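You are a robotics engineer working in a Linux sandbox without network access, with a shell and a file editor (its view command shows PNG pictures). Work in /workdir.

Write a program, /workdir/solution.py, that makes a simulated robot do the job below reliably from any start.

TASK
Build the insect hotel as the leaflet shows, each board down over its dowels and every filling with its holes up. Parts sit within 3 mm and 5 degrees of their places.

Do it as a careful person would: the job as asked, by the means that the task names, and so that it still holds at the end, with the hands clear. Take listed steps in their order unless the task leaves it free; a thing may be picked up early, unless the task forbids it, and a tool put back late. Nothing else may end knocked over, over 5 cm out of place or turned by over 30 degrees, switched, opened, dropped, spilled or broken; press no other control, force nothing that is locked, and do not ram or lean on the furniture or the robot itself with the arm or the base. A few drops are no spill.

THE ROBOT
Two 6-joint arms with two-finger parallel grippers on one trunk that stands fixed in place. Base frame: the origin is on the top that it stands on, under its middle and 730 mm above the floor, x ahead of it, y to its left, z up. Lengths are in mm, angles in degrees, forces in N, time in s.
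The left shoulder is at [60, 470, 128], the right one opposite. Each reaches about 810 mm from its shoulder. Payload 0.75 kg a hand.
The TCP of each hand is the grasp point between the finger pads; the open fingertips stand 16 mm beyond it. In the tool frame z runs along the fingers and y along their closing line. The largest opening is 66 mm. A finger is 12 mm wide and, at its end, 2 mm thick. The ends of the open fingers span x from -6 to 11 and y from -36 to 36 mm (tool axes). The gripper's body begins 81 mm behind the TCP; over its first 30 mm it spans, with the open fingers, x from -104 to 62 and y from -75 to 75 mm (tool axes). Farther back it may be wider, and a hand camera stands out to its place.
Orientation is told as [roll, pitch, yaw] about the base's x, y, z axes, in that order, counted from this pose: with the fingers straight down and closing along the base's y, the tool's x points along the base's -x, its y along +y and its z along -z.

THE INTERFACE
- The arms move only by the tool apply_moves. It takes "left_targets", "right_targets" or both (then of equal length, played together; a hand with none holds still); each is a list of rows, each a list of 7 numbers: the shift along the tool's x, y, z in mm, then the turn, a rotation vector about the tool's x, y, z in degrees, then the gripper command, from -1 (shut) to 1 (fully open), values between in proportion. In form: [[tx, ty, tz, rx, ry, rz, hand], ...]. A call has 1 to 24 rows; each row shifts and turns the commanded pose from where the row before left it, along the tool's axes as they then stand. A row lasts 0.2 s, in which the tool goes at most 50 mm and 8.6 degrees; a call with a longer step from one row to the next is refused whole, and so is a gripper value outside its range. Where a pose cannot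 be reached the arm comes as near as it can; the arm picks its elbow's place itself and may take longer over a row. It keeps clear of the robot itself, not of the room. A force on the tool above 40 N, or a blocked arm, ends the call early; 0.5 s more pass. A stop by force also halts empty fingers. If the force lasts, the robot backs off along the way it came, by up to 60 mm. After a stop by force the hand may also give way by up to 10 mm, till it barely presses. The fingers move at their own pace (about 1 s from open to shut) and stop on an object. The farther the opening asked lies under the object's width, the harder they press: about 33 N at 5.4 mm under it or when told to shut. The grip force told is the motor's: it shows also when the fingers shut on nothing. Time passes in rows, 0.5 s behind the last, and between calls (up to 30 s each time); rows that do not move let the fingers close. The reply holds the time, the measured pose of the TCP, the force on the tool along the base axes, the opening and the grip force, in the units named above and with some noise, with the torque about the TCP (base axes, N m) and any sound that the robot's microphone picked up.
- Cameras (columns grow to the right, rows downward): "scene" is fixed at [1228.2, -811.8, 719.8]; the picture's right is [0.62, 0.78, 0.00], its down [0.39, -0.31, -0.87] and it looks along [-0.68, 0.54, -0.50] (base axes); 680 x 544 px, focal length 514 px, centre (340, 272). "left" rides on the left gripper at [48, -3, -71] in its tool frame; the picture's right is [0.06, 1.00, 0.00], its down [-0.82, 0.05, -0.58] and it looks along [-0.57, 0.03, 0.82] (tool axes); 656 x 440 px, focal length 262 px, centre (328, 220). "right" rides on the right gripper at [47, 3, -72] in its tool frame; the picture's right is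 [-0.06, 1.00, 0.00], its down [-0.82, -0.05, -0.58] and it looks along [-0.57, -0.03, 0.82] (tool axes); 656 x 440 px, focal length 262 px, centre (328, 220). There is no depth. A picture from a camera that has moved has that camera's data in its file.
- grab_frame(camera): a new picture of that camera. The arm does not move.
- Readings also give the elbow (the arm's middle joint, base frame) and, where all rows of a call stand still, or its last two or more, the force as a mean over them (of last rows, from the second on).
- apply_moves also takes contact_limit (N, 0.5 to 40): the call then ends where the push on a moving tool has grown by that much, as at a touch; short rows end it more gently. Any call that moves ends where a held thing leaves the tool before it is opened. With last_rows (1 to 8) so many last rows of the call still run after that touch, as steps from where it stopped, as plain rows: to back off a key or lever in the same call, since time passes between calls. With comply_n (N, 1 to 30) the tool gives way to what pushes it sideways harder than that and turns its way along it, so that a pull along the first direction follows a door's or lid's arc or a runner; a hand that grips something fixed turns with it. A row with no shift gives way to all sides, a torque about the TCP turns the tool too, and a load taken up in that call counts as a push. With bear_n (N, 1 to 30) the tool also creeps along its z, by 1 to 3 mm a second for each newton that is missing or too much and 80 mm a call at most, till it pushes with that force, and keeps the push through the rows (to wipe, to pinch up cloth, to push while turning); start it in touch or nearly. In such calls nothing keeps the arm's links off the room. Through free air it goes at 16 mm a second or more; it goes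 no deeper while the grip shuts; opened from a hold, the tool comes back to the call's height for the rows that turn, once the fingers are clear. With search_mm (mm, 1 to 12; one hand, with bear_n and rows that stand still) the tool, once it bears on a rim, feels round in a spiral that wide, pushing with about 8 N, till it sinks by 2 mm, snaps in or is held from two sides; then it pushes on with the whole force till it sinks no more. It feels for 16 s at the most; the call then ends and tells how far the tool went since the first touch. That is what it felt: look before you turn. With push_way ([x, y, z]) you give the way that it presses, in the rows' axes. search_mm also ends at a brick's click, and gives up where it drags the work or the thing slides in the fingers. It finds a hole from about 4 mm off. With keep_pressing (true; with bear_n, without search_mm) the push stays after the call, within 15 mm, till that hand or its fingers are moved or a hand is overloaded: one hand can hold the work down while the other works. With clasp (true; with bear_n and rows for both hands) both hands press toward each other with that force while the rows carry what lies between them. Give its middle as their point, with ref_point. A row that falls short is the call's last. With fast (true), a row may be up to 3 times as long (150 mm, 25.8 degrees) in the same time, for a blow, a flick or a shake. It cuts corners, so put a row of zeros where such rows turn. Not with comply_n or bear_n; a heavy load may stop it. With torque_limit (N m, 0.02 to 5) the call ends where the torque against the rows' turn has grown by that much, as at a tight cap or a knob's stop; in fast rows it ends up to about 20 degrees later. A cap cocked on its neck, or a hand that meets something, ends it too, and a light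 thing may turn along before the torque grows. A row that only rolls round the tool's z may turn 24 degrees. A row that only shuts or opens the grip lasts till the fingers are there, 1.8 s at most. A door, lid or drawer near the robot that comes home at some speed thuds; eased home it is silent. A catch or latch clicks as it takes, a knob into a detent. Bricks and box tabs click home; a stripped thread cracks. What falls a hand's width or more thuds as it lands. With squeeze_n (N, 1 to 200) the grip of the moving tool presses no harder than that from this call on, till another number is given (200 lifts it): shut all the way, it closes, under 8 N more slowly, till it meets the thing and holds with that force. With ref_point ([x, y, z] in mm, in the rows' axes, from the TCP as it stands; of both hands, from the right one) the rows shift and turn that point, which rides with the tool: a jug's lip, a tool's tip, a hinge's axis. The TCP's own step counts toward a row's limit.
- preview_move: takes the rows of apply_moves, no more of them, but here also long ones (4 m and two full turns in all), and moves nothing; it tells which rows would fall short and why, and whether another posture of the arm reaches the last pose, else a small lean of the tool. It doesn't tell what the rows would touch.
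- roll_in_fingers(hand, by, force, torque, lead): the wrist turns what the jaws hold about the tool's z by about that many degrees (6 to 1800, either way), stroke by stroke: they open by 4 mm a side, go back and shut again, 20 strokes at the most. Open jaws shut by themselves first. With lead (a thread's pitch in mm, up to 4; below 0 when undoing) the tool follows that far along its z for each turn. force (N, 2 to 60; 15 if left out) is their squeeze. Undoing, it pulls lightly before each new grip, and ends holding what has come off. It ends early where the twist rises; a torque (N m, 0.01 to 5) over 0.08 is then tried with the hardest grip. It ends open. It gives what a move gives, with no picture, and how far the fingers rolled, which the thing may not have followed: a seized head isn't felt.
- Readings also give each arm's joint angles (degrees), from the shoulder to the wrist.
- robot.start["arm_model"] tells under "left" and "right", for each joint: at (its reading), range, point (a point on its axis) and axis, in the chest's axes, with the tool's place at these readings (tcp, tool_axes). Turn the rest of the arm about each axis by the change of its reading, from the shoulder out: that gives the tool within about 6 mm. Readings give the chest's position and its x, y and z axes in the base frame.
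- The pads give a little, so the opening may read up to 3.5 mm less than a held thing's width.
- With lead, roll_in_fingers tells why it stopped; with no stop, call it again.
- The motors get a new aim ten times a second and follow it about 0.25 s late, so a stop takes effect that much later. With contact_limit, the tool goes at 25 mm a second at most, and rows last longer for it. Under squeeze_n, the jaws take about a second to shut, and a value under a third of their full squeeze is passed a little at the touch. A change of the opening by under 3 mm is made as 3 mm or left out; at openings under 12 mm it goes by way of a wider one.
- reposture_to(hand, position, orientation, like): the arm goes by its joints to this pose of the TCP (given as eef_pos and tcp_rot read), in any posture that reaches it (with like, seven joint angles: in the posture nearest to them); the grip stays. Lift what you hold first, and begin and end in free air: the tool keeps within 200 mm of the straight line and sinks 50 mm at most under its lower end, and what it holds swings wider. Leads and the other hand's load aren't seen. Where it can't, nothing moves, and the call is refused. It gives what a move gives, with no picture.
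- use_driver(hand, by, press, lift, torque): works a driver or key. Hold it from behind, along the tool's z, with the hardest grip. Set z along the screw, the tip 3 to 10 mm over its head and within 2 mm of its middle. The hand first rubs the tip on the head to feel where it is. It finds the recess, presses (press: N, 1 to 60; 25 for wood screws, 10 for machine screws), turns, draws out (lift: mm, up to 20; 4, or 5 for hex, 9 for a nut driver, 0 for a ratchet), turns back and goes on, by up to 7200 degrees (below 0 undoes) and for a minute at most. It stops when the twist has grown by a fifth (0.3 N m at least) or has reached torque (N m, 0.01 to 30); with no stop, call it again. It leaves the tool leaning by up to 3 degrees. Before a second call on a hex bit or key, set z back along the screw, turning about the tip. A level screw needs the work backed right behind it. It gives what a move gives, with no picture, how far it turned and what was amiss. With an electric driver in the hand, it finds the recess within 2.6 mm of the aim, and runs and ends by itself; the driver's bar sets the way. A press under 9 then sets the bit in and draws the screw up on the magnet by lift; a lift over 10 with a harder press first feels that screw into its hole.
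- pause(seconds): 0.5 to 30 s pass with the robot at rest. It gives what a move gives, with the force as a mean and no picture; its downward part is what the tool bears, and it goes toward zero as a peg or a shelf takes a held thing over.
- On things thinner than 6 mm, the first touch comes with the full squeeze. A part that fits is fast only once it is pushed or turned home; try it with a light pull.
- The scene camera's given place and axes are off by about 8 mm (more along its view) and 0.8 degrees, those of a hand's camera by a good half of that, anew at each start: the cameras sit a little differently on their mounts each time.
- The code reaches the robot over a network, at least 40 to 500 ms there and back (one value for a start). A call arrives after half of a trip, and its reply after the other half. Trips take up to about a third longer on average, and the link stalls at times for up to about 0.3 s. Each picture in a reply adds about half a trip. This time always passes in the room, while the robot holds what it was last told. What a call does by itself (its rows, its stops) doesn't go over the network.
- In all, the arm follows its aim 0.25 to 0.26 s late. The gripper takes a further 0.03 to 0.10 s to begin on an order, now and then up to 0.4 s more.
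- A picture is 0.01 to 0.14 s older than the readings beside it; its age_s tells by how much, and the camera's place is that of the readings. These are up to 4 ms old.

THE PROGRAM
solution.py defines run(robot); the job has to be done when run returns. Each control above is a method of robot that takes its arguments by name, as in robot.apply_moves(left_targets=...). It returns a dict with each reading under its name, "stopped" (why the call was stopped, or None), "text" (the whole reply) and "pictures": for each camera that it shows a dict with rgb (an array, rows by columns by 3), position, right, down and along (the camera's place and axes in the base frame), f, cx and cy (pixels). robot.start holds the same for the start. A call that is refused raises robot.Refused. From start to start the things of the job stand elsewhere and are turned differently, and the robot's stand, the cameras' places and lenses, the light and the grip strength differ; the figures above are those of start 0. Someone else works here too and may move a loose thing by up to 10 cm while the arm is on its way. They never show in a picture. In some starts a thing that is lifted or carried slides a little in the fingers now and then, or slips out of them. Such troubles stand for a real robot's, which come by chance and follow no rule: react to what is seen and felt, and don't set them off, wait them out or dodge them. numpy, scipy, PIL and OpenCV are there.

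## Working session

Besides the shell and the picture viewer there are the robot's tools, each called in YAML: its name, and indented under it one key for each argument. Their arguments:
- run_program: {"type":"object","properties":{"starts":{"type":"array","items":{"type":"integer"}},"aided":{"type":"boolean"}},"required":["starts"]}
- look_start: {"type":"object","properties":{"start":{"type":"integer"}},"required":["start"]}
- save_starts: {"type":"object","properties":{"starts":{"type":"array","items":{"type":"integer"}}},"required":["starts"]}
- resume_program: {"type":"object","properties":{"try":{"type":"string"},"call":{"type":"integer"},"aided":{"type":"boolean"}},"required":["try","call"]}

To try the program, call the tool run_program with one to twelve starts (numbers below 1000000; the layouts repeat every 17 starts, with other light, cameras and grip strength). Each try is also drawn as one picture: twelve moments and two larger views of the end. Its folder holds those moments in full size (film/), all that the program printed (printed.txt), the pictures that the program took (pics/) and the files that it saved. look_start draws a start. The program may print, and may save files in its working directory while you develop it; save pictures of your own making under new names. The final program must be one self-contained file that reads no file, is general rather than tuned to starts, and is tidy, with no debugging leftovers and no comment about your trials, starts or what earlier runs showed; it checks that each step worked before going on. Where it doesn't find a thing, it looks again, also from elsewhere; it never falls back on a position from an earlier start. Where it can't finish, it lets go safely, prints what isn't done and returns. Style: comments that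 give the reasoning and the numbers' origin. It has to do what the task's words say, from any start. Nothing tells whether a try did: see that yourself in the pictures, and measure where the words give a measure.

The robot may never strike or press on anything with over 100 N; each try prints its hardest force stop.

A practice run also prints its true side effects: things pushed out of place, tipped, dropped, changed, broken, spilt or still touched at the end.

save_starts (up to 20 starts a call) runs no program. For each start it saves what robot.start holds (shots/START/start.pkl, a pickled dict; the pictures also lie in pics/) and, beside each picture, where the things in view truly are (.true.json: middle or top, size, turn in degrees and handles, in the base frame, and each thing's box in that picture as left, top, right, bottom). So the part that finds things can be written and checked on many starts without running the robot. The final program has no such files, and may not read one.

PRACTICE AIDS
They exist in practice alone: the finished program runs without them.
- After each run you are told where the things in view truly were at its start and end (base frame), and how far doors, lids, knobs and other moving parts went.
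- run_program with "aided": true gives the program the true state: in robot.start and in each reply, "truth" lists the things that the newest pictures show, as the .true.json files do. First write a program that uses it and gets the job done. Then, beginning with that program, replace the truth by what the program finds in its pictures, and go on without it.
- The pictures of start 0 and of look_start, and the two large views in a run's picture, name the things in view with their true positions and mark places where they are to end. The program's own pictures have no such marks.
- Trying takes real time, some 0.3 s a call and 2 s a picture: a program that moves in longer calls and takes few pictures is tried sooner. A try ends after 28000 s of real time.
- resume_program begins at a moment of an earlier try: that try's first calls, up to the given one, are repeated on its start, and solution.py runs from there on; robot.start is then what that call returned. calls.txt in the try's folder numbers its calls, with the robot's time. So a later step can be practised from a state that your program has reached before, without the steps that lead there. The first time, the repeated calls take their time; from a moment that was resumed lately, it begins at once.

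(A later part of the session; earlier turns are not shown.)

```bash
cd /workdir; ls; wc -l src/*.py
```

```text
__pycache__
pics
runs
shots
solution.py
src
src_v1
start0
w
    91 src/10_geom.py
    59 src/20_arm.py
   248 src/30_vision.py
   147 src/35_parts.py
   333 src/40_find.py
   272 src/50_move.py
   224 src/55_plan.py
   665 src/60_job.py
  2039 total
```

```bash
cd /workdir; cat src/10_geom.py src/20_arm.py src/30_vision.py
```

```text
import functools
import itertools
import math
from collections import Counter

import cv2
import numpy as np
from scipy.optimize import least_squares
from scipy.sparse import csr_matrix
from scipy.sparse.csgraph import dijkstra
from scipy.spatial import ConvexHull, KDTree
from scipy.spatial.transform import Rotation

# ---------------------------------------------------------------------------------------------
# Poses are 4 x 4 matrices; lengths are in mm and angles in degrees.
# ---------------------------------------------------------------------------------------------

X, Y, Z = np.eye(3)
inv = np.linalg.inv
norm = np.linalg.norm


def rot(axes, angles):
    """Turns about these axes, each taken as the turns before have left it."""
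    R = np.eye(3)
    for axis, angle in zip(axes.upper(), np.atleast_1d(angles)):
        c, s = math.cos(math.radians(angle)), math.sin(math.radians(angle))
        R = R @ {'X': ((1, 0, 0), (0, c, -s), (0, s, c)), 'Y': ((c, 0, s), (0, 1, 0), (-s, 0, c)),
                 'Z': ((c, -s, 0), (s, c, 0), (0, 0, 1))}[axis]
    return R


def turn(vector):
    return Rotation.from_rotvec(np.asarray(vector, float), degrees=True).as_matrix()


def turn_of(R):
    return Rotation.from_matrix(R[:3, :3]).as_rotvec(degrees=True)


def pose(p=(0, 0, 0), R=np.eye(3)):
    T = np.eye(4)
    T[:3, :3], T[:3, 3] = R, p
    return T


def flat(x, y, yaw, z=0.0):
    return pose((x, y, z), rot('z', yaw))


def place(T, points):
    return np.asarray(points, float) @ T[:3, :3].T + T[:3, 3]


def shifted(T, step):
    return pose(step) @ T


def twisted(T, twist, about=None):
    """T shifted by twist[:3] and turned by twist[3:] about a point, all in base axes."""
    about = T[:3, 3] if about is None else about
    R = turn(twist[3:])
    return pose(about + twist[:3] + R @ (T[:3, 3] - about), R @ T[:3, :3])


def twist_to(A, B):
    return np.r_[B[:3, 3] - A[:3, 3], turn_of(B[:3, :3] @ A[:3, :3].T)]


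def bearing(v):
    return np.degrees(np.arctan2(v[1], v[0]))


def wrap(angle, period=360.0):
    return (angle + period / 2) % period - period / 2


def unit(v):
    v = np.asarray(v, float)
    return v / np.maximum(norm(v, axis=-1, keepdims=True), 1e-9)


def nudged(T, twist):
    """T moved by a twist in its own axes."""
    return T @ pose(twist[:3], turn(twist[3:]))


def offset(A, B):
    """The twist in A's axes that takes A to B."""
    move = inv(A) @ B
    return np.r_[move[:3, 3], turn_of(move)]


# ---------------------------------------------------------------------------------------------
# The arms' geometry
# ---------------------------------------------------------------------------------------------

SHOULDER = {'left': np.array([60.0, 470, 128]), 'right': np.array([60.0, -470, 128])}
# Link lengths, as in robot.start["arm_model"]; the upper arm is cranked by 60 mm.
UPPER, FORE, HAND = np.hypot(300, 60), 300.0, 199.8
CRANK = np.degrees(np.arctan2(60, 300))
# Joint ranges, less a margin; elbow and wrist also keep away from being stretched straight.
LOWEST = np.array([-150, -85, 27, -150, 14, -165])
HIGHEST = np.array([150, 66, 160, 150, 120, 165])
DOWN = np.diag([-1.0, 1, -1])
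MOUNT = {'left': pose((47.4, -2.7, -71.1), rot('ZXZ', (-93.45, 35.06, 180))),
         'right': pose((47.7, 2.8, -72.2), rot('ZXZ', (-86.55, 35.06, 180)))}
WIDE = 66.0
TIP = np.array([3.4, 0, 16.7])      # the middle between the fingertips, in the tool's frame


def limb(side, q):
    """Elbow, wrist and tool pose at these joint angles."""
    R = rot('ZY', (q[0], q[1] + CRANK))
    elbow = SHOULDER[side] + UPPER * R[:, 2]
    R = rot('ZY', (q[0], q[1] + q[2]))
    wrist = elbow + FORE * R[:, 2]
    R = R @ rot('ZYZ', q[3:])
    return elbow, wrist, pose(wrist + HAND * R[:, 2], R)


def outreach(q):
    """How far the wrist is from the waist's axis; near that axis the waist would have to spin round."""
    return UPPER * np.sin(np.radians(q[..., 1] + CRANK)) + FORE * np.sin(np.radians(q[..., 1] + q[..., 2]))


def joints(side, T):
    """Joint angles for one or many tool poses, elbow up; a pose out of reach gives the stretched arm."""
    x, y, z = np.moveaxis(T[..., :3, 3] - HAND * T[..., :3, 2] - SHOULDER[side], -1, 0)
    d = np.clip(np.sqrt(x * x + y * y + z * z), 50, UPPER + FORE - 0.1)
    waist, drop = np.arctan2(y, x), np.arctan2(np.hypot(x, y), z)
    upper = drop - np.arccos((UPPER**2 + d * d - FORE**2) / (2 * UPPER * d))
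    fore = drop + np.arccos((FORE**2 + d * d - UPPER**2) / (2 * FORE * d))
    # The rows of the tool's rotation, taken into the forearm's frame.
    a, b, c = np.moveaxis(T[..., :3, :3], (-2, -1), (0, 1))
    a, b = np.cos(waist) * a + np.sin(waist) * b, np.cos(waist) * b - np.sin(waist) * a
    a, c = np.cos(fore) * a - np.sin(fore) * c, np.sin(fore) * a + np.cos(fore) * c
    q = [waist, upper, fore - upper, np.arctan2(b[2], a[2]), np.arctan2(np.hypot(a[2], b[2]), c[2]), np.arctan2(c[1], -c[0])]
    return np.degrees(np.stack(q, -1)) + CRANK * np.array([0, -1, 1, 0, 0, 0])


def tool(tip, heading, tilt=0.0, roll=0.0):
    """The tool pose with its fingertips at tip, closing across the heading and leaning to it by tilt."""
    R = rot('ZXY', (heading, roll, 180 - tilt))
    return pose(tip - R @ TIP, R)


def camera_pose(picture):
    axes = np.array([picture['right'], picture['down'], picture['along']], float).T
    return pose(picture['position'], Rotation.from_matrix(axes).as_matrix())


# ---------------------------------------------------------------------------------------------
# Seeing: models of the things are fitted to the edges in the hand cameras' pictures
# ---------------------------------------------------------------------------------------------

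def tint(rgb):
    """Two colour ratios and a lightly weighted brightness, as logarithms: shade moves only the last."""
    log = np.log(np.asarray(rgb, np.float32) + 6)
    return np.stack([log[..., 0] - log[..., 1], log[..., 1] - log[..., 2], 0.3 * log[..., 1]], -1)


# Typical colours of upward faces; each camera's cast is taken off by way of the bench top.
PAINT = {name: tint(rgb) for name, rgb in {
    'bench': (190, 163, 118), 'mat': (95, 108, 118), 'card': (205, 200, 190), 'back': (128, 82, 60),
    'pine': (220, 190, 135), 'red': (185, 70, 55), 'green': (70, 115, 70), 'block': (200, 150, 93),
    'brick': (195, 104, 72), 'sleeve': (175, 131, 80), 'cane': (135, 115, 68), 'bark': (65, 50, 38),
    'grain': (222, 192, 133), 'finger': (45, 44, 44)}.items()}


def unlike(tints, paint):
    """Distance from a paint in the colour ratios, in units of their usual scatter."""
    ratios = (PAINT[paint] if isinstance(paint, str) else paint)[:2]
    return norm(tints[..., :2] - ratios, axis=-1) / (0.04 + 0.1 * norm(ratios))


def strokes(a, b, step):
    """Evenly spaced points of a segment, each with the segment's direction."""
    a, b = np.array(a, float), np.array(b, float)
    n = max(1, round(norm(b - a) / step))
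    return [(a + (b - a) * (i + 0.5) / n, unit(b - a)) for i in range(n)]


class Solid:
    """A convex body: its bounding planes, their colours and points along its edges."""

    def __init__(self, points, paint, top=None, step=4.0):
        hull = ConvexHull(points)
        self.points = hull.points[hull.vertices]
        self.centre = self.points.mean(0)
        self.radius = norm(self.points - self.centre, axis=1).max()
        self.planes = hull.equations[np.unique(hull.equations.round(4), axis=0, return_index=True)[1]]
        self.tints = np.where(abs(self.planes[:, 2:3]) > 0.99, PAINT[top or paint], PAINT[paint])
        edges = []
        for f, corners in enumerate(hull.simplices):
            for k, g in enumerate(hull.neighbors[f]):
                n1, n2 = hull.equations[[f, g], :3]
                if g > f and n1 @ n2 < 0.9999:
                    edges += [(*s, n1, n2) for s in strokes(*hull.points[np.delete(corners, k)], step)]
        self.edges = np.array(edges)


def prism(outline, z0, z1, paint, **options):
    return Solid([(x, y, z) for x, y in outline for z in (z0, z1)], paint, **options)


def rectangle(length, width):
    return np.array([(1, 1), (-1, 1), (-1, -1), (1, -1)]) * [length / 2, width / 2]


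def circle(radius, n, centre=(0, 0)):
    a = np.arange(n) * 2 * np.pi / n
    return radius * np.c_[np.cos(a), np.sin(a)] + centre


class Shape:
    """Solids, the middles of holes in a top or bottom, and drawn edges: (point, direction, normal, change of tint)."""

    def __init__(self, solids, drawn=(), holes=()):
        self.solids, self.holes = solids, np.reshape(holes, (-1, 3))
        self.foot = np.array([p for s in solids[:1] for p in s.points if p[2] < 1])
        self.drawn = np.array(drawn).reshape(-1, 4, 3)
        self.edges = np.concatenate([s.edges for s in solids] + [np.zeros((0, 4, 3))])


class Thing:
    def __init__(self, shape, T, kind=None):
        self.shape, self.T, self.kind = shape, T, kind


def depth_in(things, points, reach=30):
    """How deep each point lies in the things; negative outside them, and told only within reach."""
    deepest = np.full(len(points), -float(reach))
    for thing in things:
        local = place(inv(thing.T), points)
        for solid in thing.shape.solids:
            near = norm(local - solid.centre, axis=1) < solid.radius + reach
            if near.any():
                depth = -(local[near] @ solid.planes[:, :3].T + solid.planes[:, 3]).max(1)
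                deepest[near] = np.maximum(deepest[near], depth)
    return deepest


def sample(image, uv):
    if not len(uv):
        return np.zeros(uv.shape[:-1] + image.shape[2:])
    grid = uv.astype(np.float32).reshape(len(uv), -1, 2)
    found = cv2.remap(image, grid, None, cv2.INTER_LINEAR, borderMode=cv2.BORDER_REPLICATE)
    return found.reshape(uv.shape[:-1] + image.shape[2:])


class View:
    """A picture with the true place of its camera and the part of it that the fingers hide."""

    def __init__(self, picture, T, balance=0.0):
        self.rgb = np.asarray(picture['rgb'], np.float32)
        self.f, self.c = picture['f'], np.array([picture['cx'], picture['cy']]) - 0.5
        self.T, self.balance = T, balance
        self.hidden = np.zeros(self.rgb.shape[:2], np.uint8)
        # Beyond the bench's edge, things stand against the pale floor and not against wood.
        tints = tint(cv2.blur(self.rgb, (3, 3))) - balance
        pale = (unlike(tints, 'card') < 2.6) & (tints[..., 2] > PAINT['bench'][2] - 0.15)
        self.pale = cv2.dilate(cv2.erode(np.float32(pale), np.ones((3, 3))), np.ones((11, 11)))

    def hide(self, points):
        uv = np.clip(self.project(points)[0], -5000, 5000)
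        outline = cv2.convexHull(uv.round().astype(np.int32))
        cv2.fillConvexPoly(self.hidden, outline, 1)
        cv2.polylines(self.hidden, [outline], True, 1, 9)

    def project(self, points):
        q = place(inv(self.T), points)
        return self.c + self.f * q[..., :2] / np.maximum(q[..., 2:], 1.0), q[..., 2]

    def shows(self, uv, depth):
        h, w = self.hidden.shape
        inside = (depth > 12) & (uv > 3).all(-1) & (uv < [w - 4, h - 4]).all(-1)
        at = np.where(inside[..., None], uv, 0).round().astype(int)
        return inside & (self.hidden[at[..., 1], at[..., 0]] == 0)

    def cast(self, things, uv):
        """Depth and tint that the model predicts at these pixels."""
        rays = np.c_[(uv - self.c) / self.f, np.ones(len(uv))] @ self.T[:3, :3].T
        depth = self.T[2, 3] / np.maximum(-rays[:, 2], 1e-3)
        colour = np.where(sample(self.pale, uv)[:, None] > 0.5, PAINT['card'], PAINT['bench'])
        for thing in things:
            eye, local = place(inv(thing.T), self.T[:3, 3]), rays @ thing.T[:3, :3]
            ways = unit(local)
            for solid in thing.shape.solids:
                to = solid.centre - eye
                near = np.flatnonzero(to @ to - (ways @ to)**2 < solid.radius**2)
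                slope = local[near] @ solid.planes[:, :3].T
                t = -(solid.planes[:, :3] @ eye + solid.planes[:, 3]) / np.where(abs(slope) < 1e-9, 1e-9, slope)
                enter = np.where(slope < 0, t, -1e9)
                face, enter = enter.argmax(1), enter.max(1)
                hit = (enter < np.where(slope < 0, 1e9, t).min(1)) & (enter > 0) & (enter < depth[near])
                depth[near[hit]] = enter[hit]
                # The light comes from above: a wall is about a third darker than a top.
                shade = 0.12 * (solid.planes[face[hit], :3] @ thing.T[2, :3] - 1)
                colour[near[hit]] = solid.tints[face[hit]] + np.outer(shade, Z)
        return depth, colour

    def marks(self, thing, others):
        """The thing's edge points that should show: model point, pixel, normal, change of tint."""
        edges, drawn = thing.shape.edges, thing.shape.drawn
        eye = place(inv(thing.T), self.T[:3, 3])
        front1, front2 = (((eye - edges[:, 0]) * edges[:, k]).sum(1) > 0 for k in (2, 3))
        sharp = (edges[:, 2] * edges[:, 3]).sum(1) < 0.6
        edges = edges[(front1 != front2) | (front1 & front2 & sharp)]
        drawn = drawn[(unit(eye - drawn[:, 0]) * drawn[:, 2]).sum(1) > 0.3]
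        both = np.concatenate([edges, drawn])
        uv, depth = self.project(place(thing.T, both[:, 0]))
        keep = np.flatnonzero(self.shows(uv, depth))
        both, uv, depth = both[keep], uv[keep], depth[keep]
        along = unit(self.project(place(thing.T, both[:, 0] + 0.1 * both[:, 1]))[0] - uv)
        across = along[:, ::-1] * [1, -1]
        far, colour = self.cast([thing, *others], np.concatenate([uv, uv + 1.5 * across, uv - 1.5 * across]))
        colour = colour.reshape(3, -1, 3)
        change = np.where((keep < len(edges))[:, None], colour[1] - colour[2], both[:, 3])
        good = (far[:len(uv)] > depth - 0.7) & (norm(change, axis=1) > 0.04)
        return both[good, 0], uv[good], across[good], change[good]

    def holes(self, thing, others):
        """For each hole that should show, whether it is darker than the face around it."""
        holes = thing.shape.holes
        facing = unit(place(inv(thing.T), self.T[:3, 3]) - holes)[:, 2] * np.where(holes[:, 2] > 1, 1, -1)
        ring = np.pad(np.r_[circle(1.5, 4), circle(5.3, 8)], ((0, 0), (0, 1)))
        uv, depth = self.project(place(thing.T, holes[:, None] + ring))
        # A hole has to be some pixels across to be told.
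        keep = self.shows(uv, depth).all(1) & (5 * facing * self.f / np.maximum(depth[:, 0], 1) > 1.8)
        if not keep.any():
            return np.zeros(0, bool)
        light = np.sort(sample(self.rgb, uv[keep]).sum(2)[:, :4])[:, 0], sample(self.rgb, uv[keep]).sum(2)[:, 4:]
        free = self.cast(others, uv[keep, 0])[0] > depth[keep, 0] - 1
        return (light[0] < 0.75 * np.median(light[1], 1))[free]

    def seek(self, uv, across, change, radius, doubt=0.0):
        """For each mark, how far across it the best edge with the expected change of tint lies.

        Where deep shade may upset the expectation, other edges count too, by the share doubt.
        """
        t = np.arange(-radius - 2, radius + 2.01, 0.5)
        line = uv[:, None] + t[None, :, None] * across[:, None]
        along = (across[:, ::-1] * [1, -1])[:, None]
        profile = sum(sample(self.rgb, line + k * along) for k in (-1, 0, 1)) / 3
        tints = tint(profile)
        step = tints[:, 8:] - tints[:, :-8]
        slope = norm(profile[:, 5:-3] - profile[:, 3:-5], axis=2)
        t = t[4:-4]
        agree = np.maximum(np.clip((unit(step) * unit(change)[:, None]).sum(2), 0, 1)**2, doubt)
        size = np.minimum(norm(step, axis=2) / norm(change, axis=1)[:, None], 1)
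        peak = np.zeros(slope.shape, bool)
        peak[:, 1:-1] = (slope[:, 1:-1] >= slope[:, 2:]) & (slope[:, 1:-1] >= slope[:, :-2])
        score = peak * np.sqrt(slope) * agree * size * np.exp(-0.5 * (t / radius)**2)
        i, j = np.arange(len(uv)), np.clip(score.argmax(1), 1, len(t) - 2)
        before, top, after = slope[i, j - 1], slope[i, j], slope[i, j + 1]
        return t[j] + 0.25 * (after - before) / np.maximum(2 * top - before - after, 1e-3), score[i, j] > 0.8


class Fit:
    """Fits a thing's pose to its edges in some views.

    spread says how far the pose may be off, along and about its own axes. The result is the pose T,
    its information matrix, the number of marks that should show, those found and their share.
    """

    def __init__(self, thing, views, others, spread, radii=(8, 4, 2.5, 2), prior=None, doubt=0.0):
        others = [o for o in others if o is not thing]
        prior = thing.T if prior is None else prior
        trial, pull = Thing(thing.shape, thing.T), np.diag(1 / np.square(spread))
        self.T, self.info, self.count, self.share = thing.T, np.zeros((6, 6)), 0, 0.0
        self.found = np.zeros((0, 3))
        for radius in radii:
            found, self.count = [], 0
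            for view in views:
                points, uv, across, change = view.marks(trial, others)
                if len(points):
                    t, ok = view.seek(uv, across, change, radius, doubt)
                    found.append((view, points[ok], (uv + t[:, None] * across)[ok], across[ok]))
                    self.count += len(points)
            if not found:
                return
            for scale in np.array([0.5, 0.25, 0.25]) * radius:
                miss, slopes = (np.concatenate(part) for part in zip(*(self.misses(trial.T, *f) for f in found)))
                # Neighbouring marks share their errors, so each counts as good to 0.6 px only.
                weights = 1 / (1 + (miss / scale)**2) / max(0.6, scale)**2
                self.info = slopes.T @ (weights[:, None] * slopes)
                push = slopes.T @ (weights * miss) + pull @ offset(trial.T, prior)
                trial.T = nudged(trial.T, np.linalg.solve(self.info + pull, push))
        self.found = np.concatenate([points for _, points, *_ in found])[abs(miss) < 1.0]
        self.T, self.share = trial.T, len(self.found) / self.count

    @staticmethod
    def misses(T, view, points, uv, across):
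        seen, depth = view.project(place(T, points))
        pulled = np.c_[across * view.f, -(across * (seen - view.c)).sum(1)] / depth[:, None]
        pulled = pulled @ view.T[:3, :3].T @ T[:3, :3]
        return ((uv - seen) * across).sum(1), np.c_[pulled, np.radians(np.cross(points, pulled))]
```

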